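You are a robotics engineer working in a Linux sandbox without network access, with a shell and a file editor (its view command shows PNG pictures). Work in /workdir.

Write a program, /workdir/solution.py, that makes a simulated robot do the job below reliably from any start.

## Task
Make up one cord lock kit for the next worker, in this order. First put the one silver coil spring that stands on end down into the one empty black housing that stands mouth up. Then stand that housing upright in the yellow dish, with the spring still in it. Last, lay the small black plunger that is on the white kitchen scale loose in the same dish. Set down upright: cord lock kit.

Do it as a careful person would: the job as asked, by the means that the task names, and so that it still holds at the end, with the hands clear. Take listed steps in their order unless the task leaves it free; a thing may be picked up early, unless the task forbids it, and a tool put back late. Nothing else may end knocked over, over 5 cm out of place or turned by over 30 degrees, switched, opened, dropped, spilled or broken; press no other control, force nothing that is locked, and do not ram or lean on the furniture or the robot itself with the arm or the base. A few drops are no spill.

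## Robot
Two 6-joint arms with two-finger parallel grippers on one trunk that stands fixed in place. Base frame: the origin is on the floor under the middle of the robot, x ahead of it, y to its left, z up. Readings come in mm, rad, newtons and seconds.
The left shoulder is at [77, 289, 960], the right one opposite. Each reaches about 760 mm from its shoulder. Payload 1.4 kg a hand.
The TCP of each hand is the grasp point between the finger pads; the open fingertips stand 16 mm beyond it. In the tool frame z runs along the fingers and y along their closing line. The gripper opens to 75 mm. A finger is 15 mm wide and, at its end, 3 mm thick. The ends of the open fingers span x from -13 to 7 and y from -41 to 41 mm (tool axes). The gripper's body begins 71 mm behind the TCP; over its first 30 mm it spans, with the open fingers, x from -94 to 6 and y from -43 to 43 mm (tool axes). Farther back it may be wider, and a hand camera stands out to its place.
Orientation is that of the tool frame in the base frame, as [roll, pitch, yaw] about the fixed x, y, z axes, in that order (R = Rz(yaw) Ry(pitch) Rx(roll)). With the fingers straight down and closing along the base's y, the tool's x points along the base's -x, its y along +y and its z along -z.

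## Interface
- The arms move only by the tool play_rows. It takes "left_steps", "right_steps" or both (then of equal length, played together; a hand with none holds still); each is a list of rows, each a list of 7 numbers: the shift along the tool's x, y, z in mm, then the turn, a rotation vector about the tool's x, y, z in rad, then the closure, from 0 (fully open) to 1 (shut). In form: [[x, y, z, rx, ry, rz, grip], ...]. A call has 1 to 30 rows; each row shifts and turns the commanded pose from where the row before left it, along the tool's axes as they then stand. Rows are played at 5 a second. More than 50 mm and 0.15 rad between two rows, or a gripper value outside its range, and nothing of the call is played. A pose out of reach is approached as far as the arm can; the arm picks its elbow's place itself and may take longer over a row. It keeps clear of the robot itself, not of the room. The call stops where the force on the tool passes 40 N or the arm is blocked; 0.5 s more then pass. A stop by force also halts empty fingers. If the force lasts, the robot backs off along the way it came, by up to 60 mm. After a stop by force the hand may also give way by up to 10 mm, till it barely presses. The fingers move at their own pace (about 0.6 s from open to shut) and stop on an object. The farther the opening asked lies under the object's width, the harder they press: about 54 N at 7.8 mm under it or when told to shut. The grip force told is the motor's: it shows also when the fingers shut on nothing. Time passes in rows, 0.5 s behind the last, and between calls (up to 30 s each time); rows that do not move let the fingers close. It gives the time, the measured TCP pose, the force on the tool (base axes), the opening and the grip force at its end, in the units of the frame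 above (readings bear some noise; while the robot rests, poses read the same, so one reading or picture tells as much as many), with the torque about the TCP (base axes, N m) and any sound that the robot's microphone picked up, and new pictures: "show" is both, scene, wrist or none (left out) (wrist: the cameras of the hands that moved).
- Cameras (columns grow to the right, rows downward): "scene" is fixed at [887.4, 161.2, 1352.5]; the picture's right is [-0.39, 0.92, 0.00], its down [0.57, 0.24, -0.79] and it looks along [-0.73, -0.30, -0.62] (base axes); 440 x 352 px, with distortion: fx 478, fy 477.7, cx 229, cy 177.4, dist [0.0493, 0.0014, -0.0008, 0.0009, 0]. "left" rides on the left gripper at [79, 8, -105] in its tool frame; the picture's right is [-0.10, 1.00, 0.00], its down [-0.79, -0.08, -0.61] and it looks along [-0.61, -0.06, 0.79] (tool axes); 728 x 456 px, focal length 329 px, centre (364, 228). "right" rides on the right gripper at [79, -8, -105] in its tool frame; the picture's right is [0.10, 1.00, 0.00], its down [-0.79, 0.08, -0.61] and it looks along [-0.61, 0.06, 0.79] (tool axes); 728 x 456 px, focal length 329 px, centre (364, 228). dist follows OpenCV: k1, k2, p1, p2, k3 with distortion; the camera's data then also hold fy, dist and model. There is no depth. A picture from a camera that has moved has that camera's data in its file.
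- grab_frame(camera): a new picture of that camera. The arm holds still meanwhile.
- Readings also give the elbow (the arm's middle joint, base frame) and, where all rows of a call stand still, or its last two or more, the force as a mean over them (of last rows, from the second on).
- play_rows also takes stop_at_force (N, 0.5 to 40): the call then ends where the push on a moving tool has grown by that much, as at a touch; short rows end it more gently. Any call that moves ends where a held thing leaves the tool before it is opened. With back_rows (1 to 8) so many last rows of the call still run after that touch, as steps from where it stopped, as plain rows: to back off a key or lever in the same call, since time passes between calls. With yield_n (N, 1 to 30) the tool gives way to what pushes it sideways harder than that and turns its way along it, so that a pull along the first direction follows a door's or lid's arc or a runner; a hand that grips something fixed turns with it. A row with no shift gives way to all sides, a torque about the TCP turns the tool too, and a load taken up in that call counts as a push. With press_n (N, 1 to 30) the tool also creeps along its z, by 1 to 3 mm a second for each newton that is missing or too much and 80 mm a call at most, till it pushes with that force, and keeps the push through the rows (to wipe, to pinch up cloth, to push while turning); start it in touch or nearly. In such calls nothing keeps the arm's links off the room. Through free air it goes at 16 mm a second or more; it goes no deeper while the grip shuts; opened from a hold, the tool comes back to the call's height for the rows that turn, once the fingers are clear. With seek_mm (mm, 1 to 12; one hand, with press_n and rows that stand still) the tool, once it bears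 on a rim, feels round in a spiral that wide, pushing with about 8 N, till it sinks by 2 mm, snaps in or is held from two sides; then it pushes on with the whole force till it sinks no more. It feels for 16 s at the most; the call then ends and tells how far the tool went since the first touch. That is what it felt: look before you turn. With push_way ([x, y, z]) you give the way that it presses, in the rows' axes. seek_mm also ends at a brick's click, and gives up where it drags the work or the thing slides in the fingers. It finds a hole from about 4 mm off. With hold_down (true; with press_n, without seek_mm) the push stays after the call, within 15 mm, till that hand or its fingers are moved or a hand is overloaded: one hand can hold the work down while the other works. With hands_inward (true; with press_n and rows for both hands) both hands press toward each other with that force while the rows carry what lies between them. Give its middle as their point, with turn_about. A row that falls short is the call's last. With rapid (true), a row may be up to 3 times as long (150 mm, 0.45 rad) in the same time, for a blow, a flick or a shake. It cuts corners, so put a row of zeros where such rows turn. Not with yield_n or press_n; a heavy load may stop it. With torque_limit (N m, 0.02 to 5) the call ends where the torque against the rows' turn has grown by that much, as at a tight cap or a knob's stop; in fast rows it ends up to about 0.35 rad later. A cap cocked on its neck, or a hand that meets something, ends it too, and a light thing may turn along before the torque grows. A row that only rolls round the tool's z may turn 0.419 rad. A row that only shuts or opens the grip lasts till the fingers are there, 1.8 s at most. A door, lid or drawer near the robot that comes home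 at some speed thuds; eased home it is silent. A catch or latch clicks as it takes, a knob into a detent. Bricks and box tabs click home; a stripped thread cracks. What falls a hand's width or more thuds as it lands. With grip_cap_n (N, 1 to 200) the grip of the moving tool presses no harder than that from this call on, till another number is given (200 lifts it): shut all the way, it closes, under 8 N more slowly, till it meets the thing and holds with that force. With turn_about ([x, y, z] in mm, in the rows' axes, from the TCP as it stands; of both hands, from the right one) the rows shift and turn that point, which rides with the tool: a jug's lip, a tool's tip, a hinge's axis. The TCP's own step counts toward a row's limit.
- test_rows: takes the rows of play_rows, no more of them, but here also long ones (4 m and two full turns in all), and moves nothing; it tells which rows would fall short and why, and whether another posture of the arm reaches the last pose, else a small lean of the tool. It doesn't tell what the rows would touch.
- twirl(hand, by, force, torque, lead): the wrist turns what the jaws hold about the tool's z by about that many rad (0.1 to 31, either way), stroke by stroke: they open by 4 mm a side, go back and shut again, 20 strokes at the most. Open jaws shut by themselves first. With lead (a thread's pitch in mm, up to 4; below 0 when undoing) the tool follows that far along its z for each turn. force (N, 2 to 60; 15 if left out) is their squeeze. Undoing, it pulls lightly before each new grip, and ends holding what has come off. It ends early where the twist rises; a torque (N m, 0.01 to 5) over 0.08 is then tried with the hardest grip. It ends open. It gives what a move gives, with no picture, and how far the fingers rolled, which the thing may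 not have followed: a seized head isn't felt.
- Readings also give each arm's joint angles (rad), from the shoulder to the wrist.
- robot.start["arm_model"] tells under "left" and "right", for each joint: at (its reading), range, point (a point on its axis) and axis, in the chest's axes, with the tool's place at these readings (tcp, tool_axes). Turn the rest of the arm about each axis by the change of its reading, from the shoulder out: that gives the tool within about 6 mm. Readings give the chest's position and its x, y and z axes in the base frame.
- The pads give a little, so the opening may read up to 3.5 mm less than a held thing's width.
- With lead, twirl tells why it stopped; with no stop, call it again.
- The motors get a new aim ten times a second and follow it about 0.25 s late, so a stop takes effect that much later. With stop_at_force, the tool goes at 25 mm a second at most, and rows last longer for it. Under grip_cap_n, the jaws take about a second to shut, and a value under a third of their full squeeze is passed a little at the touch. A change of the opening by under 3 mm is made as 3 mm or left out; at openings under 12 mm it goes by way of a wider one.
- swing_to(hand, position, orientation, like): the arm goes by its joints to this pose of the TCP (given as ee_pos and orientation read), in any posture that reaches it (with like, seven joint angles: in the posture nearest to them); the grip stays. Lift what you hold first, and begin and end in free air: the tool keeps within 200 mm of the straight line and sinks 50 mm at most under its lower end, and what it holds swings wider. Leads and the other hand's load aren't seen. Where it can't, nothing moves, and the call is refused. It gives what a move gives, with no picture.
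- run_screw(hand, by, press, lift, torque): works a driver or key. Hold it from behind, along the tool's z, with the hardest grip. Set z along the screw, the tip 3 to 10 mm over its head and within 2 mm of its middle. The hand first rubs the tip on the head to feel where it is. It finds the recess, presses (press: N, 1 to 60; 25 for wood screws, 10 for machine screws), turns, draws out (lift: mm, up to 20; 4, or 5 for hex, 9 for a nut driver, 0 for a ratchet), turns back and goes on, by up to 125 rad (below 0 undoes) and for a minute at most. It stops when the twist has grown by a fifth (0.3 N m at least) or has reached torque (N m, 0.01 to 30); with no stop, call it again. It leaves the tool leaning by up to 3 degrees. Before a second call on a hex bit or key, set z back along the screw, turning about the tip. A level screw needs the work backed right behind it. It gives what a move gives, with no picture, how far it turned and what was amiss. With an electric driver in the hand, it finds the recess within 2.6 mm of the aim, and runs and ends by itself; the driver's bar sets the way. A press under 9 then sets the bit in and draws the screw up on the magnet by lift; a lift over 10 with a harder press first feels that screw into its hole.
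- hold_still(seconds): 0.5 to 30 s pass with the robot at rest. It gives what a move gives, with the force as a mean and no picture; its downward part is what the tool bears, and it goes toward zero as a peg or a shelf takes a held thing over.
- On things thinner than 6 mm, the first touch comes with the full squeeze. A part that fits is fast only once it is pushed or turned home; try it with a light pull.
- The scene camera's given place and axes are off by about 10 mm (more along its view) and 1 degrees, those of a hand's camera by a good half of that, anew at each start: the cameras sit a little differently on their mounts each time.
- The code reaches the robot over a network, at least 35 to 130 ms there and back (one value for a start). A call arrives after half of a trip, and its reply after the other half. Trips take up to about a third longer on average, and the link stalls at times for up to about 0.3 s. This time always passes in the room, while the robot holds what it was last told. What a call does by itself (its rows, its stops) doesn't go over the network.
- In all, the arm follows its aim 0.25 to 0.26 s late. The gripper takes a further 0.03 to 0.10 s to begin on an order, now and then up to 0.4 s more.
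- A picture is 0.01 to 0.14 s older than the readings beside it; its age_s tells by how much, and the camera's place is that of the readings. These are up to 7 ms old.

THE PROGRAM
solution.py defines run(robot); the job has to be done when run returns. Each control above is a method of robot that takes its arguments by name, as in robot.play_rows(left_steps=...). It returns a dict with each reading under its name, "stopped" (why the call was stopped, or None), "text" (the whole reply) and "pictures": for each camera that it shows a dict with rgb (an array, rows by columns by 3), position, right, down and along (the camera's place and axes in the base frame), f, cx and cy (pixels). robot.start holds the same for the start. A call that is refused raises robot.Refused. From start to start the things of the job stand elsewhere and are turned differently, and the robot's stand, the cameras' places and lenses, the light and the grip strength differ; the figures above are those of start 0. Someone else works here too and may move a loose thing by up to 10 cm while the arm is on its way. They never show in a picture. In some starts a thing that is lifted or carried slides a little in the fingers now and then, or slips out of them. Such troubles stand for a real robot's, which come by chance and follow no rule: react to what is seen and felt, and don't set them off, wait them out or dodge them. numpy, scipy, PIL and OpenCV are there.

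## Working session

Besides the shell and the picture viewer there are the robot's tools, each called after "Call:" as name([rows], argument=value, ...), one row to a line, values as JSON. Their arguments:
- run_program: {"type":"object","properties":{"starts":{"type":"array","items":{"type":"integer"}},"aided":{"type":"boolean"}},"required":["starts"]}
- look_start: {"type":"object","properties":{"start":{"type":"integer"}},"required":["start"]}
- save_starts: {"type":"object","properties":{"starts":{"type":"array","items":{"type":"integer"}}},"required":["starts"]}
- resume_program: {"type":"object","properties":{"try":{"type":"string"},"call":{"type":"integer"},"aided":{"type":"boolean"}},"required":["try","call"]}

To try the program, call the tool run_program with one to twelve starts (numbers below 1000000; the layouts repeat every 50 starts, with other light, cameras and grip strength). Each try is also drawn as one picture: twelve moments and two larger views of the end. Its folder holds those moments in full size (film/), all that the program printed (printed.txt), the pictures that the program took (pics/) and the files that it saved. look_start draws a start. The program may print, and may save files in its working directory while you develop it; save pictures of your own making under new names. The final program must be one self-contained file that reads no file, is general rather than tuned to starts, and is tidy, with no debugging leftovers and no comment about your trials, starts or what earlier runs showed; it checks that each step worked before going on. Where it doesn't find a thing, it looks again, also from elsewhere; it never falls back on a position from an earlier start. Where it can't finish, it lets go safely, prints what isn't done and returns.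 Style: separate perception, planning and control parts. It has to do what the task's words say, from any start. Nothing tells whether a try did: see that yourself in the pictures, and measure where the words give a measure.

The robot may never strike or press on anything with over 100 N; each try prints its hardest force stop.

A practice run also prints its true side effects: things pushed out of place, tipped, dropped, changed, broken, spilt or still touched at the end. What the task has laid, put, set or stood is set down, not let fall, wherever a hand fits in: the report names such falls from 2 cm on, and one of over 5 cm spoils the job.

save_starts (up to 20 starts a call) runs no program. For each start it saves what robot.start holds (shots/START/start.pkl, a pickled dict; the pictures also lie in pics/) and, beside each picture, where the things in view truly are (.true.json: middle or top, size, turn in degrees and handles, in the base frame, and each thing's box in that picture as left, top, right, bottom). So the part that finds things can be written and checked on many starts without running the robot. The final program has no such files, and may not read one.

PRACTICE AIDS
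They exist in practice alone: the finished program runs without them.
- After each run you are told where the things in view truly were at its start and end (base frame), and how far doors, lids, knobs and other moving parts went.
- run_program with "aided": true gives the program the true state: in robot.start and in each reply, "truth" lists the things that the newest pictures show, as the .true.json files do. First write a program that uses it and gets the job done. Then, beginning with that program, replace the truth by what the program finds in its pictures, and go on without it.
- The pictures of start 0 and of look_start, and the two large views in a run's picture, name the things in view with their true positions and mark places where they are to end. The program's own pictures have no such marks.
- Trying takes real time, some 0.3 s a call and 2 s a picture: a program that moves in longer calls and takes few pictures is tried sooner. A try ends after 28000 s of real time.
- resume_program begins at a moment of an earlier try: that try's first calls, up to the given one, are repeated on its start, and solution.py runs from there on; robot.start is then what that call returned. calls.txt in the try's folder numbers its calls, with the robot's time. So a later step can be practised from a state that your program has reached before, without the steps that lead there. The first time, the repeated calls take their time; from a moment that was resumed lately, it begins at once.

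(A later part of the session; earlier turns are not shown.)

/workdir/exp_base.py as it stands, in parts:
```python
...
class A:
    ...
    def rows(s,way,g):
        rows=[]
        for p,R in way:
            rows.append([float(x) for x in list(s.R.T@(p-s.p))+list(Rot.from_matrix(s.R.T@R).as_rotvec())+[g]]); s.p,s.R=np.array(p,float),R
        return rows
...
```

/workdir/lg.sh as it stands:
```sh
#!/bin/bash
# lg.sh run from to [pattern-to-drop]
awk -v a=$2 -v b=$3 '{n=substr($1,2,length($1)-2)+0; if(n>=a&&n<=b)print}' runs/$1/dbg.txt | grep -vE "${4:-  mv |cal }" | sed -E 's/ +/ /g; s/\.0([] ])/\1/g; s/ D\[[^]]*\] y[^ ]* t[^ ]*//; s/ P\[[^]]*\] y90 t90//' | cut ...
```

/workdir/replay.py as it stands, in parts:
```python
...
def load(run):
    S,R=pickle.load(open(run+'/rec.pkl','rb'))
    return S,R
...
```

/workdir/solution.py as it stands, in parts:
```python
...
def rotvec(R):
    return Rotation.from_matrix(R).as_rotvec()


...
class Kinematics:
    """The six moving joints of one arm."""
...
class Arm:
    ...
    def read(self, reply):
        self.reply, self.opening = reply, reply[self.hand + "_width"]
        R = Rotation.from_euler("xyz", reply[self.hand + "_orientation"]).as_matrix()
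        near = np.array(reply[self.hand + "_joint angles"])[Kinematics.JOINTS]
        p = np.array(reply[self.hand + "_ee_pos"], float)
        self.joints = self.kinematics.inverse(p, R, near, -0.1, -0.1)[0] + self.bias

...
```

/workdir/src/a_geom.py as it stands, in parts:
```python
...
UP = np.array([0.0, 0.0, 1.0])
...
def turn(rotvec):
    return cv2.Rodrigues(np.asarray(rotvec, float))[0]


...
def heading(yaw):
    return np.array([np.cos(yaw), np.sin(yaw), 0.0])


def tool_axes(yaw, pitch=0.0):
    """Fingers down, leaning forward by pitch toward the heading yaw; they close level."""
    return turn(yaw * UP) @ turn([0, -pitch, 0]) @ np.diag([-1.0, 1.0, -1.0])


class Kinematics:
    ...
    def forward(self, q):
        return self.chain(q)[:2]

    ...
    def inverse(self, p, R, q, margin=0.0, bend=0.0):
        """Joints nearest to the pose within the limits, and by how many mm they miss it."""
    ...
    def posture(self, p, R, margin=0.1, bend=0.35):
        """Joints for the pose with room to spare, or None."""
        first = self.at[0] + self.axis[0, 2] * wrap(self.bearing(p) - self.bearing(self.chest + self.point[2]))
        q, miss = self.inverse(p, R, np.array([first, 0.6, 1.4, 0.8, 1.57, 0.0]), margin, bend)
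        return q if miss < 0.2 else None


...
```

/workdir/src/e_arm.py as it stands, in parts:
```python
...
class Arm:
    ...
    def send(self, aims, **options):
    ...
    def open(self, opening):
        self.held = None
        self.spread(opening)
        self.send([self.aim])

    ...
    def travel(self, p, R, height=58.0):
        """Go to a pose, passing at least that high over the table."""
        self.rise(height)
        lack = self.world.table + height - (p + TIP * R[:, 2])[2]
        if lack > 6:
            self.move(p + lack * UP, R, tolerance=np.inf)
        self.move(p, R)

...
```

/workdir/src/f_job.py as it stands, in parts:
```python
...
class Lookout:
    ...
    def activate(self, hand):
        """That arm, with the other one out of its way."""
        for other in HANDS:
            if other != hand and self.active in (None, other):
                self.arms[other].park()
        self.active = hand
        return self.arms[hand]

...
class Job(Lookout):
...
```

```bash
cd /workdir && ./lg.sh 012_start0 61 92 "cal |truth|slide|mouth" ; ./lg.sh 012_start18 70 88 "cal |truth|slide|mouth"; cat t15.py | head -30
```

```text
[61] mv r 8 False lag [ -1.1 14.7 -21.3 16.8 -2 -6.1] miss [-0.3 2.2 0.7]
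[62] mv r 1 False lag [-5.4 12.9 -5.5 3.9 -1.6 -4.8] miss [-1.3 0.8 -1.7]
[63] see spring [ 0.4 -1 -0] 0 0.35
[64] mv r 5 True lag [ -0 4.7 -14.8 8.1 0.3 0.4] miss [-0.9 0.2 1.4]
[65] see spring [-0.9 1.7 -0] 0 0.30
[66] mv r 4 True lag [ 0.1 -1.2 -8.2 1.4 -0.4 -0.8] miss [-0.7 -0.1 -0.3]
[67] see spring [-0.6 -0.4 0] 0 0.18
[68] mv r 3 True lag [-0.2 2.7 -3.7 0.5 -2.8 1.5] miss [ 1.9 -0.4 2.3]
[69] see spring [ 0.1 -0.4 0] 0 0.28
[69] take spring miss [-2.3 0.1 -2.3]
[70] mv r 1 True lag [ 1.2 -0.3 -16.6 12.7 -1.4 2.7] miss [-1.4 -0.6 -3.3]
[71] see spring [ 0.5 -0.1 0] 0 0.33
[71] take spring miss [1.6 0.1 3.3]
[72] mv r 1 True lag [ 0.5 -2.7 -14.2 11.1 -1.9 -0.4] miss [-0.5 0.2 -1.6]
[73] see spring [-0.4 0.4 0] 0 0.27
[73] take spring miss [0.6 0.2 1.6]
[74] mv r 1 True lag [ -0.3 -2.1 -15.3 11.3 -2.1 -2.6] miss [-0.3 0.5 -0.5]
[75] gripped spring 5.30 11.20 [ 0.1 -0 26]
[76] mv r 5 False lag [ 1.2 -23.2 -6.3 6 -2 -1.1] miss [ 1.1 -0.1 -0.3]
[78] mv r 7 False lag [ -4.4 -18.2 4.1 -0.7 -4.7 -5.3] miss [1.9 0.3 1]
[79] see housing [-0.3 0.4 0] 24 0.9093736 glint 0.28
[80] mv r 3 True lag [-1.5 1.4 -7.5 6.3 -0 2.4] miss [1.4 0.7 2.5]
[81] aim [ 2.5 0 14.7]
[82] mv r 3 True lag [-0.5 -8.3 -9.3 10.1 -2 -1.2] miss [-0.8 -0.3 -3.1]
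[83] aim [-1 0.4 1.9]
[84] mv r 1 True lag [ 0.6 -2.2 -6.7 4.8 -2 3.3] miss [ 0.4 -0.7 1.8]
[85] aim [0.7 0.4 6.9]
[87] aim [ 1 -0.1 6.6]
[88] mv r 8 True lag [ 0.3 -2.6 -2.2 2.3 -1.7 -0.3] miss [ 1.1 -0.1 1.4]
[89] aim [ 2.3 -0.1 -1.7]
[90] mv r 6 True lag [ 0.5 -4.1 -0.4 2.5 -1.3 0.8] miss [0.9 0.3 0.3]
[91] aim [ 3.1 -0.3 -7.6]
[70] mv r 5 False lag [ 2.2 6.7 2.1 -2.9 0.7 -1.4] miss [ 1.7 0.9 -0.4]
[71] see housing [-1.4 1.3 0] 36 0.8758679 glint 0.29
[72] mv r 3 True lag [ 1.3 1.3 -7.7 -2.3 0.5 0.5] miss [-1.8 -0.8 -1.2]
[73] aim [-2 -0.4 10.9]
[74] mv r 2 True lag [ 1.7 7 1.2 -3.2 -2.5 2] miss [ 2.9 -1.1 3.7]
[75] aim [2.9 1.3 8.7]
[76] mv r 2 True lag [ 1.6 5.2 -9.6 1.8 0.2 3.9] miss [-1.5 0 -1.8]
[77] aim [-1.5 0.1 3.3]
[78] mv r 1 True lag [ 3.5 4.9 -4.4 -3 -2.2 1.9] miss [-0 -1.1 0.5]
[79] aim [-0.3 0.8 5.3]
[81] aim [ 0.8 -0.2 6]
[83] aim [ 1.2 -0 5.6]
[84] mv r 8 True lag [ 0.4 4.5 -5.2 2.2 -2.1 -1.3] miss [ 0.9 0.3 -0.4]
[85] aim [ 2.3 -0.3 -3.2]
[86] mv r 4 True lag [ 1.1 6.6 -0.4 -0.8 -2.9 1.1] miss [ 1.6 -0.4 1.8]
[87] aim [ 4.3 -0.1 -6.2]
from lib import *
from replay import load
import pickle
def moves(run):
    S,R=load(run);out={}
    for h in HANDS:
        K=Kinematics(S,h)
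        def jo(r):
            Rm=Rotation.from_euler('xyz',r[h+'_orientation']).as_matrix()
            return K.inverse(np.array(r[h+'_ee_pos'],float),Rm,np.array(r[h+'_joint angles'])[K.JOINTS],-.1,-.1)[0]
        q=jo(S);p,A=K.forward(q);aim=q.copy();L=[]
        for i,(n,kw,r) in enumerate(R):
            if n!='play_rows' or h+'_steps' not in kw: continue
            aims=[aim]
            for row in kw[h+'_steps']:
                p=p+A@np.array(row[:3]);A=A@turn(row[3:6]);aims.append(K.inverse(p,A,aims[-1],-.1,-.1)[0])
            q2=jo(r);L.append(dict(i=i+1,q0=q,q1=q2,aims=np.array(aims),tau=K.gravity(q2),raw=np.array(r[h+'_joint angles'])[K.JOINTS]));q=q2;aim=aims[-1]
            if r['stopped']: break
        out[h]=L
    return out
if __name__=='__main__':
    D={run:moves(run) for run in sorted(glob.glob('runs/00[89]_start*'))}
    pickle.dump(D,open('moves.pkl','wb'))
    for run in D:
        L=D[run]['right']
        if len(L)<60: continue
        print(run,len(L))
        for j in range(6):
            d=np.array([m['q1'][j]-m['q0'][j] for m in L])*1e3;lag=np.array([m['aims'][-1,j]-m['q1'][j] for m in L])*1e3;tau=np.array([m['tau'][j] for m in L])
            lastv=np.array([m['aims'][-2,j]-m['aims'][-3,j] if len(m['aims'])>2 else 0 for m in L])*1e3
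```

```bash
cd /workdir && cat e1.py mkexp.py; ls runs | tr '\n' ' '; head -c 1500 runs/011_start0/printed.txt 2>/dev/null
```

```text
def run(robot):
    job=Job(robot);arm=job.activate("right");K=arm.kinematics;rng=np.random.default_rng(1);out=[]
    def alt(A,a,b,n,per=2): return [np.array(A)*1e-3*x*np.cos(2*np.pi*k/per) for k,x in enumerate(np.linspace(a,b,n))]
    def sq(A,a,b,n): return [np.array(A)*1e-3*x*(-1)**(k//2) for k,x in enumerate(np.linspace(a,b,n))]
    designs={
      "B":alt([5,16,-12,10,8,8],1.5,.3,10),
      "F":alt([5,18,-18,10,8,8],1.6,.3,16),
      "G":alt([5,18,14,10,8,8],1.6,.3,16),
      "H":alt([5,18,14,-10,8,8],1.6,.3,16),
      "I":alt([5,18,-14,-10,8,8],1.6,.3,16),
      "J":sq([5,18,14,-10,8,8],1.2,.2,24),
      "K":sq([5,18,-14,10,8,8],1.2,.2,24),
      "L":alt([5,18,14,-10,8,8],1.4,.2,24,3)}
    for rad,pitch in ((400,0),(560,.45)):
        p0=np.r_[K.shoulder[:2]+rad*heading(.4)[:2],830];R=tool_axes(.4,pitch)
        arm.travel(p0,R);q0=K.posture(p0,R)
        for name,d in designs.items():
            for n in range(12):
                q=K.inverse(p0+rng.uniform(-5,5,3),R@turn(rng.uniform(-.01,.01,3)),q0)[0]
                aims=[q]+[q+a for a in d]+[q]
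                rows=[[*map(float,arm.row(a,b)),0.5] for a,b in zip([arm.aim]+aims,aims+[q])];arm.aim=q
                arm.read(robot.play_rows(right_steps=rows))
                out.append((rad,name,q-arm.joints,(K.forward(arm.joints)[0]-K.forward(q)[0])@turn(.4*UP)))
    pickle.dump(out,open("exp.pkl","wb"))
import sys
src=''.join(open(f'/workdir/src/{f}.py').read() for f in ('a_geom','b_see','b2_things','c_world','d_plan','e_arm','f_job'))
open('solution.py','w').write(src+open(sys.argv[1]).read()+open('dev_tail.py').read())
003_start0 004_start0 004_start26 004_start8 005_start12 005_start15 005_start17 005_start2 005_start4 005_start9 006_start0 006_start18 007_start0 007_start18 008_start0 008_start18 009_start0 009_start18 009_start9 010_start0 010_start18 011_start14 011_start22 011_start9 012_start0 012_start18 012_start9 
```

```bash
cd /workdir && python - <<'E'
import pickle,numpy as np,glob
np.set_printoptions(suppress=True,linewidth=200,precision=1)
for f in sorted(glob.glob('runs/01[01]_start*/exp.pkl')):
    o=pickle.load(open(f,'rb'));print(f,len(o))
    keys=list(dict.fromkeys((a[0],a[1]) for a in o))
    for k in keys:
        if '011' not in f: continue
        l=np.array([a[2] for a in o if a[:2]==k])*1e3;m=np.array([a[3] for a in o if a[:2]==k])
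        print(' ',k,l.mean(0)[1:4],l.std(0),m.std(0))
E
```

```text
runs/010_start0/exp.pkl 144
runs/010_start18/exp.pkl 144
```

```bash
cd /workdir && cat > e1.py <<'E'

def run(robot):
    job=Job(robot);arm=job.activate("right");K=arm.kinematics;rng=np.random.default_rng(1);out=[]
    def alt(A,a,b,n,per=2): return [np.array(A)*1e-3*x*np.cos(2*np.pi*k/per) for k,x in enumerate(np.linspace(a,b,n))]
    designs={
      "F":alt([5,18,-18,10,8,8],1.6,.3,16),
      "F2":alt([5,18,-24,22,8,8],1.6,.3,26),
      "F3":alt([5,18,-24,-18,8,8],1.6,.3,26),
      "M":alt([5,16,-14,11,7,7],1.4,.3,26,4),
      "N":alt([5,16,14,11,7,7],1.4,.3,26,4),
      "O":alt([5,16,-14,-11,7,7],1.4,.3,26,4),
      "P":alt([5,16,14,-11,7,7],1.4,.3,26,4),
      "R":alt([5,16,-16,13,7,7],1.5,.3,26,3)}
    for rad,pitch in ((400,0),(560,.45)):
        p0=np.r_[K.shoulder[:2]+rad*heading(.3)[:2],840];R=tool_axes(.3,pitch)
        arm.travel(p0,R);q0=K.posture(p0,R)
        for name,d in designs.items():
            for n in range(12):
                q=K.inverse(p0+rng.uniform(-1,1,3)*[10,10,15],R,q0)[0]
                before=arm.joints.copy()
                arm.send([q]+[q+a for a in d]+[q])
                out.append((rad,name,q-arm.joints,(K.forward(arm.joints)[0]-K.forward(q)[0])@turn(.3*UP),q-before,q))
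    pickle.dump(out,open("exp.pkl","wb"))
E
python mkexp.py e1.py && echo ok
```

```text
ok
```

Call:
run_program(starts=[0,18,9])

```text
start 0: the program ran to its end; ended at 1184 s after 195 calls; force stops 0; side effects: brush tipped; brush on the floor; brush was pushed out of place; brush was dropped, not set down; picture: runs/013_start0/film.png
truly, at the start (base frame, mm): coil spring middle [368.0, -2.0, 758.0], turned -159.0 degrees; housing pocket top [412.0, -138.0, 752.0], turned 159.0 degrees; cord lock housing with spring middle [412.0, -138.0, 762.0], turned 159.0 degrees; yellow dish top [511.0, -135.0, 757.0], turned -19.0 degrees; cord lock plunger middle [416.0, 92.0, 771.0], turned 90.0 degrees; kitchen scale middle [450.0, 122.0, 759.0], turned 90.0 degrees; kitchen scale tare button middle [536.0, 177.0, 769.0], slid to -0.0 (shut 0.0, open 2.0); yellow parts dish middle [511.0, -135.0, 769.0], turned -19.0 degrees; green drinking bottle middle [650.0, 272.0, 849.0], turned 90.0 degrees; hand brush middle [750.0, -168.0, 789.0], turned 180.0 degrees
truly, at the end (base frame, mm): coil spring middle [368.0, -2.0, 758.0], turned -159.0 degrees; housing pocket top [412.0, -138.0, 752.0], turned 159.0 degrees; cord lock housing with spring middle [412.0, -138.0, 762.0], turned 159.0 degrees; yellow dish top [506.0, -138.0, 757.0], turned -18.0 degrees; cord lock plunger middle [416.0, 92.0, 771.0], turned 90.0 degrees; yellow parts dish middle [506.0, -138.0, 769.0], turned -18.0 degrees; kitchen scale middle [450.0, 122.0, 759.0], turned 90.0 degrees; kitchen scale tare button middle [536.0, 177.0, 769.0], slid to -0.0 (shut 0.0, open 2.0); green drinking bottle middle [650.0, 272.0, 849.0], turned 90.0 degrees; white parts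 dish middle [880.0, 170.0, 769.0], turned 90.0 degrees
truly, parts that move: kitchen scale tare button slides from 0 (shut) to 2 (open) mm: -0 at the start, -0 to -0 on the way, -0 at the end

start 18: the program ran to its end; ended at 1184 s after 195 calls; force stops 0; side effects: none; picture: runs/013_start18/film.png
truly, at the start (base frame, mm): coil spring middle [368.0, -137.0, 758.0], turned 21.0 degrees; housing pocket top [385.0, -39.0, 752.0], turned -98.0 degrees; cord lock housing with spring middle [385.0, -39.0, 762.0], turned -98.0 degrees; yellow dish top [576.0, -37.0, 757.0], turned 8.0 degrees; cord lock plunger middle [366.0, 127.0, 771.0], turned 90.0 degrees; kitchen scale middle [400.0, 157.0, 759.0], turned 90.0 degrees; kitchen scale tare button middle [486.0, 212.0, 769.0], slid to -0.0 (shut 0.0, open 2.0); bottle cap middle [600.0, 307.0, 940.0], turned 90.0 degrees; yellow parts dish middle [576.0, -37.0, 769.0], turned 8.0 degrees; green drinking bottle middle [600.0, 307.0, 849.0], turned 90.0 degrees; hand brush middle [700.0, -133.0, 789.0], turned 180.0 degrees
truly, at the end (base frame, mm): coil spring middle [368.0, -137.0, 758.0], turned 21.0 degrees; housing pocket top [385.0, -39.0, 752.0], turned -98.0 degrees; cord lock housing with spring middle [385.0, -39.0, 762.0], turned -98.0 degrees; yellow dish top [576.0, -37.0, 757.0], turned 8.0 degrees; cord lock plunger middle [366.0, 127.0, 771.0], turned 90.0 degrees; hand brush middle [700.0, -133.0, 789.0], turned 180.0 degrees; yellow parts dish middle [576.0, -37.0, 769.0], turned 8.0 degrees; white parts dish middle [830.0, 70.0, 769.0], turned 90.0 degrees; bottle cap middle [600.0, 307.0, 940.0], turned 90.0 degrees; kitchen scale middle [400.0, 157.0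, 759.0], turned 90.0 degrees; kitchen scale tare button middle [486.0, 212.0, 769.0], slid to -0.0 (shut 0.0, open 2.0); green drinking bottle middle [600.0, 307.0, 849.0], turned 90.0 degrees; cord lock housing middle [615.0, 477.0, 756.0], turned 79.0 degrees; cord lock plunger middle [606.0, 505.0, 753.0], turned 119.0 degrees; cord lock plunger middle [608.0, 526.0, 755.0], turned 146.0 degrees; cord lock plunger middle [624.0, 501.0, 759.0], turned -11.0 degrees
truly, parts that move: kitchen scale tare button slides from 0 (shut) to 2 (open) mm: -0 at the start, -0 to -0 on the way, -0 at the end

start 9: the program ran to its end; ended at 1185 s after 195 calls; force stops 0; side effects: none; picture: runs/013_start9/film.png
truly, at the start (base frame, mm): coil spring middle [385.0, -95.0, 758.0], turned -89.0 degrees; housing pocket top [455.0, -111.0, 752.0], turned 145.0 degrees; cord lock housing with spring middle [455.0, -111.0, 762.0], turned 145.0 degrees; yellow dish top [725.0, -35.0, 757.0], turned 9.0 degrees; cord lock plunger middle [537.0, 120.0, 771.0], turned 90.0 degrees; kitchen scale middle [571.0, 150.0, 759.0], turned 90.0 degrees
truly, at the end (base frame, mm): coil spring middle [385.0, -95.0, 758.0], turned -89.0 degrees; housing pocket top [455.0, -111.0, 752.0], turned 145.0 degrees; cord lock housing with spring middle [455.0, -111.0, 762.0], turned 145.0 degrees; yellow dish top [725.0, -35.0, 757.0], turned 9.0 degrees; cord lock plunger middle [537.0, 120.0, 771.0], turned 90.0 degrees; yellow parts dish middle [725.0, -35.0, 769.0], turned 9.0 degrees; hand brush middle [871.0, -140.0, 789.0], turned 180.0 degrees; kitchen scale middle [571.0, 150.0, 759.0], turned 90.0 degrees; kitchen scale tare button middle [657.0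, 205.0, 769.0], slid to -0.0 (shut 0.0, open 2.0); white parts dish middle [880.0, 120.0, 769.0], turned 90.0 degrees
truly, parts that move: kitchen scale tare button slides from 0 (shut) to 2 (open) mm: -0 at the start, -0 to -0 on the way, -0 at the end
```

```bash
cd /workdir && cat > t24.py <<'E'
import pickle,numpy as np,glob,sys
np.set_printoptions(suppress=True,linewidth=200,precision=1,floatmode='fixed')
O=[pickle.load(open(f,'rb')) for f in sorted(glob.glob('runs/%s_start*/exp.pkl'%sys.argv[1]))]
for k in dict.fromkeys((a[0],a[1]) for a in O[0]):
    s=str(k)
    L=[np.array([a[2] for a in o if a[:2]==k])*1e3 for o in O];M=[np.array([a[3] for a in o if a[:2]==k]) for o in O]
    print(k,'mean',*[l.mean(0)[1:4] for l in L],'sd',np.mean([l.std(0) for l in L],0),'tip',*[m.std(0) for m in M])
E
python t24.py 013
```

```text
(400, 'F') mean [ 1.0 -4.6  1.9] [-0.9 -1.8 -1.2] [-0.5 -2.4 -0.7] sd [0.7 2.2 4.1 3.6 1.0 2.1] tip [0.9 0.4 1.4] [0.3 0.2 0.6] [0.5 0.2 0.9]
(400, 'F2') mean [-3.3  4.0 -3.3] [-4.8  6.5 -7.5] [-2.6  3.8 -5.8] sd [0.9 2.3 4.0 3.3 1.1 1.6] tip [0.5 0.5 0.6] [0.6 0.3 0.8] [0.7 0.2 0.8]
(400, 'F3') mean [-7.7  7.1 -8.8] [ -7.3   9.6 -11.5] [ -4.9   6.6 -10.7] sd [1.1 1.8 4.3 2.8 1.1 1.5] tip [0.9 0.4 0.8] [0.8 0.5 0.8] [0.7 0.3 0.6]
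(400, 'M') mean [-6.6  6.5 -8.2] [-9.2  8.5 -9.6] [ -4.3   6.4 -11.1] sd [1.1 2.1 3.0 2.5 1.1 1.5] tip [0.7 0.4 1.0] [0.6 0.6 0.7] [0.6 0.5 1.0]
(400, 'N') mean [ -7.0   7.9 -10.3] [ -9.6  11.7 -11.8] [ -5.1   5.6 -10.1] sd [0.8 1.8 3.5 2.7 1.2 1.6] tip [1.0 0.4 1.1] [0.9 0.3 0.6] [0.5 0.3 0.6]
(400, 'O') mean [-7.7 11.0 -8.0] [-9.7 10.1 -9.7] [ -6.4   9.5 -10.1] sd [0.9 2.1 4.1 3.1 1.3 1.7] tip [0.9 0.4 1.2] [0.5 0.4 0.9] [0.9 0.4 0.8]
(400, 'P') mean [-5.2  5.7 -8.3] [ -6.5   5.9 -10.2] [-4.0  4.4 -9.7] sd [0.9 1.9 3.1 3.2 0.9 1.5] tip [0.5 0.5 1.0] [0.6 0.4 0.8] [0.5 0.3 0.7]
(400, 'R') mean [-13.3  10.2  -6.9] [-14.3  11.0  -9.5] [-11.8   9.0  -9.0] sd [1.5 5.0 4.6 2.2 1.3 3.0] tip [0.5 0.7 1.0] [0.8 0.7 1.2] [1.0 0.6 1.4]
(560, 'F') mean [-21.8  25.3 -13.1] [-25.7  26.5 -15.2] [-23.1  23.1 -12.8] sd [0.7 4.6 6.5 4.1 1.8 2.1] tip [1.3 0.6 3.1] [0.7 0.2 2.1] [0.6 0.3 1.7]
(560, 'F2') mean [-23.8  19.8  -9.0] [-23.6  21.9 -11.5] [-22.5  23.7 -13.6] sd [0.9 3.0 6.8 4.0 1.4 1.8] tip [1.4 0.5 2.9] [0.9 0.4 1.5] [0.8 0.3 1.2]
(560, 'F3') mean [-19.8  24.7 -15.8] [-25.2  27.5 -18.0] [-23.7  27.9 -18.6] sd [1.0 4.5 9.6 6.0 1.5 1.7] tip [1.5 0.5 3.1] [1.1 0.6 2.3] [0.4 0.3 1.2]
(560, 'M') mean [-21.9  20.0 -11.3] [-24.6  24.9 -15.0] [-23.3  25.0 -13.8] sd [0.9 3.9 7.4 5.1 1.6 1.4] tip [1.1 0.5 2.8] [0.8 0.6 1.5] [0.7 0.4 1.2]
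(560, 'N') mean [-19.1  18.0 -10.1] [-21.9  18.0 -11.0] [-23.5  26.9 -16.7] sd [0.9 2.7 6.6 4.4 1.6 1.1] tip [1.2 0.4 2.7] [1.1 0.5 1.9] [0.7 0.3 1.3]
(560, 'O') mean [-18.9  20.6  -9.5] [-24.4  24.6 -13.0] [-25.1  26.7 -12.4] sd [0.9 2.5 7.9 4.8 1.3 1.2] tip [1.3 0.5 2.7] [0.9 0.4 1.8] [0.5 0.3 1.5]
(560, 'P') mean [-22.5  22.5 -12.3] [-30.4  34.4 -19.4] [-31.5  41.6 -23.7] sd [0.7 3.4 7.8 4.9 1.2 1.1] tip [0.8 0.4 2.1] [0.6 0.4 1.2] [0.9 0.3 1.8]
(560, 'R') mean [-15.0   8.9  -7.7] [-23.1  20.7 -14.1] [-25.8  26.0 -14.7] sd [ 1.8  5.5 13.2  6.5  1.8  3.3] tip [1.6 1.2 2.1] [1.1 1.6 1.4] [1.1 1.2 1.2]
```

```bash
cd /workdir && cat > t25.py <<'E'
from replay import *
exec(open('solution.py').read())
S,R=load('runs/013_start18');h='right'
def pose(r): return np.array(r[h+'_ee_pos'],float),Rotation.from_euler('xyz',r[h+'_orientation']).as_matrix()
print([r for n,kw,r in R if h+'_steps' in kw][5]['text'][:900])
def test(name,dp=None,dr=None,order=0):
    p,A=pose(S);E=[]
    for n,kw,r in R:
        if n!='play_rows' or h+'_steps' not in kw: continue
        for row in kw[h+'_steps']:
            t,w=np.array(row[:3]),np.array(row[3:6])
            if dp is not None: t=np.round(t,dp)
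            if dr is not None: w=np.round(w,dr)
            if order==0: p=p+A@t;A=A@turn(w)
            elif order==1: A=A@turn(w);p=p+A@t
            else: p=p+A@turn(w/2)@t;A=A@turn(w)
        q,B=pose(r);E.append(np.r_[(q-p)@turn(.3*UP),rotvec(B@A.T)@turn(.3*UP)*1e3])
    E=np.array(E);print(name,len(E),'sd',E[3:95].std(0),E[100:].std(0))
    return E
E=test('plain');print(E[1::8].T)
for dp in (None,0,1,2):
    for dr in (None,2,3,4): test((dp,dr),dp,dr)
test('o1',order=1);test('o2',order=2)
E
python t25.py
```

```text
clock: 26.5
left_ee_pos: [278.6, 393.0, 991.4]
left_orientation: [3.14, -0.004, -2.838]
left_contact_force: [-1.6, -1.0, -1.6]
left_ft_torque: [0.09, 0.01, 0.03]
left_width: 75.1
left_finger_force: 0.0
left_joint angles: [-0.386, 0.037, 0.0, 1.744, 1.363, 1.573, -0.082]
left_elbow: [88.0, 311.0, 1223.9]
right_ee_pos: [437.2, -176.0, 833.8]
right_orientation: [-3.14, -0.004, -2.841]
right_contact_force: [-3.5, -2.4, 0.0]
right_ft_torque: [0.03, 0.0, 0.01]
right_width: 75.1
right_finger_force: 0.0
right_joint angles: [0.316, 0.761, 0.0, 1.361, 1.023, 1.573, 0.016]
right_elbow: [252.0, -237.0, 1150.9]
right joints allow a turn about the tool's z of: [2.094, -2.094]
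chest position: [0.1, 0.0, 960.2]
chest axes: [[1.0, 0.0, 0.0], [0.0, 1.0, 0.0], [0.0, 0.0, 1.0]]
plain 194 sd [0.8 0.6 1.0 1.3 3.6 2.5] [1.0 0.9 1.8 2.1 4.0 1.8]
[[ -0.8  -0.6   0.3  -0.2  -0.9  -0.2  -0.3  -0.8  -0.0  -1.6  -1.6  -1.9  -2.0  -0.4  -0.0  -1.3  -0.4  -0.1  -1.1  -1.0  -1.0   0.7   0.5  -0.1  -2.1]
 [  0.1   0.3   0.1   0.6  -0.5  -1.6  -0.4   0.5  -0.4   0.5   0.0  -0.7   1.3  -1.8  -2.7  -2.8  -2.0  -2.5  -1.7  -1.7  -1.4  -1.8  -2.5  -2.8  -6.7]
 [ -0.9   0.3  -0.7   0.2  -1.2  -0.9   0.3  -0.4  -1.6  -0.5  -0.1  -3.0  -1.3  -7.2  -6.8  -7.4  -9.9  -8.3  -9.1  -6.2  -8.1  -6.5  -8.6  -7.2  -6.2]
 [ -0.6  -1.6   1.6  -1.6  -3.6  -1.6  -1.6  -1.6  -1.6  -1.6  -0.4  -0.6   2.4  -3.3  -3.3  -1.4  -1.5   0.5  -1.5  -1.5  -3.3   0.3  -3.3  -3.3 -11.4]
 [  2.0   5.0   4.0   9.0   7.0   5.0   9.0  12.0   9.0  13.0  10.0  16.0  15.8  17.0  14.0  15.0  23.0  15.0  16.0  14.0  17.0  14.0  15.0  17.0  15.0]
 [  1.6  -1.4  -0.4   0.6  -4.4  -6.4  -1.4   0.6  -3.4  -1.4  -5.4  -1.4   4.9   2.1   2.1  -1.1   4.9  -0.2   2.9   0.9   2.1   3.8   0.1   2.1   3.2]]
(None, None) 194 sd [0.8 0.6 1.0 1.3 3.6 2.5] [1.0 0.9 1.8 2.1 4.0 1.8]
(None, 2) 194 sd [  5.5   4.3   4.1  68.4 231.0  60.2] [  9.5   4.8   8.9  24.3 235.7  30.1]
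(None, 3) 194 sd [ 0.8  0.7  0.9  4.4 16.4  9.6] [ 1.1  1.1  1.9  3.6 19.0  3.5]
(None, 4) 194 sd [0.8 0.6 1.0 1.2 3.6 2.6] [1.1 0.9 1.8 2.7 4.0 2.0]
(0, None) 194 sd [3.9 8.7 5.2 1.3 3.6 2.5] [ 9.2  4.4 12.9  2.1  4.0  1.8]
(0, 2) 194 sd [  5.2   5.8   5.2  68.4 231.0  60.2] [ 13.1   3.1  14.7  24.3 235.7  30.1]
(0, 3) 194 sd [ 3.9  8.7  5.1  4.4 16.4  9.6] [ 8.5  4.4 13.3  3.6 19.0  3.5]
(0, 4) 194 sd [3.9 8.7 5.2 1.2 3.6 2.6] [ 9.2  4.4 12.9  2.7  4.0  2.0]
(1, None) 194 sd [0.6 0.4 0.7 1.3 3.6 2.5] [0.8 0.5 1.7 2.1 4.0 1.8]
(1, 2) 194 sd [  5.6   4.1   4.1  68.4 231.0  60.2] [  9.5   4.5   9.0  24.3 235.7  30.1]
(1, 3) 194 sd [ 0.7  0.6  0.7  4.4 16.4  9.6] [ 1.0  0.6  1.9  3.6 19.0  3.5]
(1, 4) 194 sd [0.6 0.4 0.7 1.2 3.6 2.6] [0.8 0.5 1.7 2.7 4.0 2.0]
(2, None) 194 sd [0.8 0.6 1.0 1.3 3.6 2.5] [1.1 1.0 1.8 2.1 4.0 1.8]
(2, 2) 194 sd [  5.4   4.3   4.1  68.4 231.0  60.2] [  9.5   4.9   8.9  24.3 235.7  30.1]
(2, 3) 194 sd [ 0.8  0.7  1.0  4.4 16.4  9.6] [ 1.1  1.1  1.9  3.6 19.0  3.5]
(2, 4) 194 sd [0.8 0.6 1.0 1.2 3.6 2.6] [1.1 1.0 1.8 2.7 4.0 2.0]
o1 194 sd [ 43.1  45.0 159.3   1.3   3.6   2.5] [ 90.6  37.6 146.0   2.1   4.0   1.8]
o2 194 sd [21.6 22.4 79.9  1.3  3.6  2.5] [45.3 18.7 73.1  2.1  4.0  1.8]
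```

```bash
cd /workdir && cat > t25.py <<'E'
from replay import *
exec(open('solution.py').read());h='right'
RS=[load('runs/013_start%d'%s) for s in (18,9)]
def pose(r): return np.array(r[h+'_ee_pos'],float),Rotation.from_euler('xyz',r[h+'_orientation']).as_matrix()
def test(name,f=lambda w:w,g=None,gc=None,show=0):
  out=[]
  for S,R in RS:
    p,A=pose(S);E=[]
    for n,kw,r in R:
        if n!='play_rows' or h+'_steps' not in kw: continue
        for row in kw[h+'_steps']:
            t,w=np.round(row[:3],1),f(np.array(row[3:6]))
            p=p+A@t;A=A@turn(w)
            if g: p,A=g(p,A)
        if gc: p,A=gc(p,A)
        q,B=pose(r);E.append(np.r_[(q-p)@turn(.3*UP),rotvec(B@A.T)@turn(.3*UP)*1e3])
    E=np.array(E);out+=[E[3:85].std(0),E[100:180].std(0)]
    if show: print(np.array([E[k:k+12].mean(0) for k in range(1,190,12)]).T)
  print(name,*out)
test('plain',show=1)
for st in (1e-4,2e-4,2.5e-4,5e-4,np.radians(.01),np.radians(.1),np.radians(.05)): test('%.5f'%st,lambda w:np.round(w/st)*st)
test('euler',lambda w:Rotation.from_euler('xyz',w).as_rotvec())
def rp(d): return lambda p,A:(np.round(p,1),Rotation.from_euler('xyz',np.round(Rotation.from_matrix(A).as_euler('xyz'),d)).as_matrix())
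for d in (3,4): test('rowabs%d'%d,g=rp(d));test('callabs%d'%d,gc=rp(d))
E
python t25.py
```

```text
[[-0.9 -0.6 -0.8 -0.8 -0.5 -0.7 -0.9 -0.7 -0.8 -0.7 -0.9 -0.5 -1.1 -0.2 -0.8 -0.6]
 [ 0.1  0.1  0.3  0.3  0.5  0.4  0.2  0.2  0.9  0.3  0.4  0.4  0.5  0.5  0.5  0.8]
 [-0.7 -0.7 -0.7 -1.5 -1.0 -1.2 -1.1 -1.1 -2.4 -3.3 -3.3 -3.1 -3.8 -2.6 -3.7 -3.6]
 [-0.6 -0.6 -1.3 -0.8 -1.0 -0.8 -0.4 -2.8 -2.0 -2.6 -1.8 -0.6 -1.2 -2.3 -0.2 -4.5]
 [ 3.9  5.8  9.3 10.3  9.7  9.3 10.8 12.8 14.2 13.4 16.1 14.2 15.6 12.3 15.2 16.7]
 [-0.2 -1.9 -4.2 -3.1 -2.1 -3.9 -3.7 -0.5  2.1 -0.3  1.7  0.9  1.2  0.4  0.9  2.7]]
[[-0.5 -0.5 -0.8 -0.6 -0.8 -0.1 -0.6 -0.7 -0.5 -0.6 -0.8 -0.5 -0.6 -0.1 -0.7 -0.4]
 [-0.5 -0.1 -0.3 -0.1 -0.2 -0.1 -0.2 -0.1 -0.3 -0.5 -0.4 -0.7 -0.4 -0.4 -0.4 -0.4]
 [-0.8 -0.5 -0.7 -0.3 -0.9 -0.4 -0.9 -0.9 -2.3 -2.2 -2.7 -2.8 -2.0 -2.7 -2.7 -3.1]
 [-0.3 -0.0  0.2  0.6 -0.4 -0.9 -1.4 -1.9 -2.3 -2.9 -2.1 -1.3 -2.0 -1.0 -1.8 -4.0]
 [ 3.7  4.6  9.0  9.0  9.6  7.0  9.3 11.8 12.4 12.8 14.0 12.7 12.8 11.1 13.5 14.2]
 [-2.4 -2.7 -4.9 -4.4 -5.5 -4.2 -5.3 -2.6 -1.8 -1.3 -1.7 -0.8 -0.3 -1.2 -0.4 -0.6]]
plain [0.6 0.4 0.8 1.1 3.5 2.4] [0.9 0.4 1.8 1.6 4.1 1.8] [0.6 0.3 0.8 1.3 3.3 2.0] [0.7 0.3 1.4 1.3 3.2 1.7]
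0.00010 [0.6 0.4 0.8 1.1 3.4 2.6] [0.9 0.5 1.8 1.6 4.1 1.7] [0.6 0.3 0.8 1.2 3.3 2.3] [0.7 0.3 1.4 1.3 3.2 1.7]
0.00020 [0.7 0.4 0.8 1.2 4.2 2.8] [0.9 0.4 1.8 1.5 4.2 1.9] [0.6 0.3 0.8 1.3 3.9 3.4] [0.7 0.3 1.4 1.2 3.2 1.9]
0.00025 [0.6 0.4 0.8 1.6 3.7 3.9] [0.9 0.4 1.8 1.9 4.1 1.9] [0.6 0.3 0.8 2.1 3.4 3.9] [0.7 0.3 1.4 1.8 3.2 1.8]
0.00050 [0.6 0.4 0.8 3.9 3.0 4.1] [0.9 0.5 1.8 2.1 4.1 4.1] [0.6 0.3 0.8 3.9 2.8 4.1] [0.7 0.3 1.4 1.9 3.3 4.0]
0.00017 [0.6 0.4 0.7 1.2 2.7 2.1] [0.9 0.4 1.8 1.4 4.1 1.7] [0.6 0.3 0.8 1.3 2.6 1.9] [0.7 0.3 1.4 1.1 3.1 1.7]
0.00175 [ 0.6  0.6  0.7 25.4  9.3 15.0] [ 0.9  1.0  1.9  5.6 11.1  5.8] [ 0.7  0.6  0.9 25.5  9.4 15.1] [ 0.7  0.9  1.5  5.6 10.9  5.8]
0.00087 [0.7 0.4 0.8 2.7 3.0 5.3] [1.0 0.5 1.8 2.2 4.5 2.7] [0.6 0.3 0.8 2.5 2.9 5.0] [0.8 0.4 1.4 1.8 3.7 2.7]
euler [ 0.8  0.5  0.7 11.6 12.3 28.7] [ 1.2  0.8  2.0  4.9 12.8 24.9] [ 0.8  0.5  0.8 11.5 12.5 28.4] [ 1.0  0.7  1.5  4.8 12.5 24.9]
rowabs3 [ 0.8  0.8  1.9  1.6 17.9  6.2] [1.0 0.8 1.9 5.6 5.5 7.8] [ 1.5  1.4  2.3  1.4 18.0  7.4] [ 0.8  0.5  1.5  4.1 11.7  7.8]
callabs3 [0.6 0.4 0.8 1.1 3.5 2.4] [0.9 0.5 1.8 1.6 4.1 1.8] [0.6 0.4 0.8 1.3 3.3 2.0] [0.7 0.3 1.4 1.3 3.2 1.7]
rowabs4 [0.9 1.4 2.3 1.3 3.4 2.5] [1.0 0.5 1.8 1.6 4.1 1.8] [0.9 1.4 2.5 1.3 3.3 2.2] [0.8 0.4 1.4 1.3 3.2 1.7]
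callabs4 [0.6 0.4 0.8 1.1 3.5 2.4] [0.9 0.5 1.8 1.6 4.1 1.8] [0.6 0.3 0.8 1.3 3.3 2.0] [0.7 0.3 1.4 1.3 3.2 1.7]
```

```bash
cd /workdir && cat > t26.py <<'E'
from replay import *
import sys
exec(open('solution.py').read());h='right'
def pose(r): return np.array(r[h+'_ee_pos'],float),Rotation.from_euler('xyz',r[h+'_orientation']).as_matrix()
st=np.radians(.01);ALL={}
for s in (0,18,9):
    S,R=load('runs/%s_start%d'%(sys.argv[1],s));O=pickle.load(open('runs/%s_start%d/exp.pkl'%(sys.argv[1],s),'rb'));K=Kinematics(S,h)
    p,A=pose(S);k=0
    for n,kw,r in R:
        if n!='play_rows' or h+'_steps' not in kw: continue
        for row in kw[h+'_steps']:
            p=p+A@np.round(row[:3],1);A=A@turn(np.round(np.array(row[3:6])/st)*st)
        q,B=pose(r);j=K.inverse(q,B,np.array(r[h+'_joint angles'])[K.JOINTS],-.1,-.1)[0]
        if k<len(O) and np.abs(O[k][5]-O[k][2]-j).max()<1e-5:
            a=K.inverse(p,A,j,-.1,-.1)[0];ALL.setdefault(O[k][:2],{}).setdefault(s,[]).append(np.r_[(a-j)*1e3,(q-p)@turn(.3*UP),O[k][4]*1e3]);k+=1
pickle.dump(ALL,open('all.pkl','wb'))
for k,d in ALL.items():
    L=[np.array(v) for v in d.values()]
    C=np.vstack([l-l.mean(0) for l in L])
    print(k,'mean',*[l.mean(0)[1:4] for l in L],'sd',C.std(0)[:6],'tip',*[l.std(0)[6:9] for l in L],'corr',np.array([np.corrcoef(C[:,j],C[:,9+j])[0,1] for j in range(4)]))
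E
python t26.py 013
```

```text
(400, 'F') mean [ 0.5 -4.6  2.3] [-0.7 -2.3 -0.3] [-2.0 -0.3 -0.9] sd [0.7 2.3 3.7 3.1 1.0 1.9] tip [0.8 0.4 1.3] [0.4 0.2 0.5] [0.4 0.2 0.9] corr [-0.0  0.2  0.2  0.2]
(400, 'F2') mean [ 0.2 -3.6  2.4] [-1.8 -0.3 -1.2] [-0.7 -1.4 -0.1] sd [0.8 2.0 2.5 1.8 1.1 1.6] tip [0.5 0.4 0.6] [0.6 0.3 0.7] [0.7 0.2 0.7] corr [0.0 0.4 0.2 0.2]
(400, 'F3') mean [-1.2 -5.2  1.4] [-2.0 -0.3 -1.5] [-1.2 -1.4 -1.0] sd [1.0 1.8 3.3 2.5 1.2 1.7] tip [0.8 0.4 0.8] [0.7 0.4 0.5] [0.5 0.2 0.6] corr [ 0.0 -0.1  0.1  0.1]
(400, 'M') mean [-1.2 -4.1  1.8] [-3.3 -1.3  0.2] [-1.1 -0.0 -1.8] sd [0.8 2.2 2.8 2.5 1.1 1.5] tip [0.7 0.3 1.0] [0.6 0.5 0.7] [0.6 0.4 1.0] corr [ 0.6  0.3  0.3 -0.1]
(400, 'N') mean [-0.7 -4.3  0.5] [-3.2  1.0 -1.4] [-1.5 -1.7 -0.3] sd [0.7 1.7 3.1 2.7 1.2 1.5] tip [1.0 0.3 1.1] [0.8 0.3 0.6] [0.5 0.3 0.6] corr [0.4 0.2 0.1 0.0]
(400, 'O') mean [-1.0 -0.7  1.9] [-2.1 -1.6  0.4] [-1.0 -0.0  0.1] sd [0.9 2.0 3.8 3.1 1.3 1.7] tip [0.8 0.4 1.1] [0.5 0.4 0.9] [0.8 0.4 0.9] corr [0.3 0.2 0.0 0.1]
(400, 'P') mean [-0.9 -3.2  1.1] [-2.8 -0.6 -1.4] [-1.9 -1.1 -0.2] sd [0.9 1.6 3.1 3.3 0.9 1.4] tip [0.5 0.4 0.9] [0.6 0.5 0.8] [0.4 0.3 0.6] corr [ 0.6 -0.3  0.1  0.2]
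(400, 'R') mean [-1.1 -4.1  2.4] [-3.3  0.5 -1.6] [-2.0 -0.7 -0.5] sd [1.0 2.0 2.7 2.2 1.3 2.1] tip [0.5 0.4 0.6] [0.5 0.4 0.6] [0.9 0.2 0.7] corr [ 0.3  0.4  0.2 -0.1]
(560, 'F') mean [ 3.3 -6.1  2.6] [-2.1 -0.0 -1.7] [-1.0 -1.4 -0.3] sd [0.5 4.4 5.5 4.1 1.8 2.1] tip [1.3 0.5 3.2] [0.8 0.2 2.1] [0.6 0.3 1.7] corr [-0.1  0.3  0.3  0.3]
(560, 'F2') mean [-1.6 -6.7  4.2] [-0.9 -2.8  0.6] [-0.7  0.1 -2.0] sd [0.8 2.3 5.6 3.9 1.4 1.7] tip [1.4 0.4 2.9] [0.8 0.4 1.4] [0.7 0.3 1.2] corr [ 0.1 -0.0 -0.1 -0.1]
(560, 'F3') mean [ 1.5 -3.9  0.5] [-3.6  2.6 -4.2] [-1.0 -0.7 -2.6] sd [0.8 4.0 9.0 6.2 1.4 1.7] tip [1.5 0.5 3.1] [1.0 0.5 2.4] [0.4 0.2 1.1] corr [0.2 0.2 0.0 0.1]
(560, 'M') mean [-1.1 -6.6  3.3] [-3.6  1.6 -2.3] [-1.6 -0.3 -0.4] sd [0.9 3.2 6.3 4.5 1.6 1.3] tip [1.1 0.5 2.8] [0.7 0.5 1.5] [0.7 0.3 1.2] corr [ 0.3  0.2 -0.0 -0.1]
(560, 'N') mean [ 0.4 -3.7  0.9] [-2.2 -1.7 -0.7] [-1.3  1.9 -3.8] sd [1.0 2.6 6.8 4.7 1.6 1.1] tip [1.3 0.4 2.6] [1.0 0.5 2.0] [0.7 0.3 1.4] corr [0.3 0.1 0.1 0.3]
(560, 'O') mean [-0.2  1.1  0.2] [-2.8  2.3 -2.0] [-0.9 -1.8  1.8] sd [0.8 2.5 6.8 4.3 1.3 1.1] tip [1.2 0.5 2.5] [0.8 0.4 1.7] [0.5 0.3 1.4] corr [ 0.7 -0.0  0.0  0.0]
(560, 'P') mean [ 0.4 -6.8  2.9] [-3.1 -0.7 -1.2] [-1.4  0.3 -2.5] sd [0.7 2.6 5.1 3.7 1.2 1.0] tip [0.8 0.4 2.1] [0.6 0.4 1.1] [0.8 0.3 1.7] corr [ 0.3  0.0 -0.3 -0.2]
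(560, 'R') mean [-2.0 -0.2 -1.2] [-4.2  2.6 -3.1] [-3.2  0.9 -0.8] sd [0.8 2.8 4.5 3.2 1.5 1.1] tip [0.9 0.5 1.8] [0.4 0.6 1.4] [0.5 0.2 1.2] corr [ 0.4  0.2 -0.0 -0.1]
```

```bash
cd /workdir && cat > t27.py <<'E'
import pickle,numpy as np,cv2
ALL=pickle.load(open('all.pkl','rb'));rows=[]
for rad in (400,560):
  ims=[]
  for s in (0,18):
    O=pickle.load(open('runs/013_start%d/exp.pkl'%s,'rb'))
    q=np.array([o[5]-o[2] for o in O if o[0]==rad]);L=np.vstack([ALL[k][s] for k in ALL if k[0]==rad])
    for j in (1,2,3):
        im=np.full((220,260,3),255,np.uint8);x=(q[:,j]-q[:,j].min())/np.ptp(q[:,j])*240+10
        for i,(a,b) in enumerate(zip(x,L[:,j])): cv2.circle(im,(int(a),int(110-5*b)),2,(255-2*i,0,2*i),-1)
        cv2.line(im,(0,110),(259,110),(0,0,0));cv2.putText(im,'%d s%d J%d span %.2f'%(rad,s,j+1,np.ptp(q[:,j])),(2,12),0,.4,(0,0,0));ims.append(im)
  rows.append(np.hstack(ims))
cv2.imwrite('m.png',np.vstack(rows))
E
rm -f m.png; python t27.py
```

```text
(no output)
```

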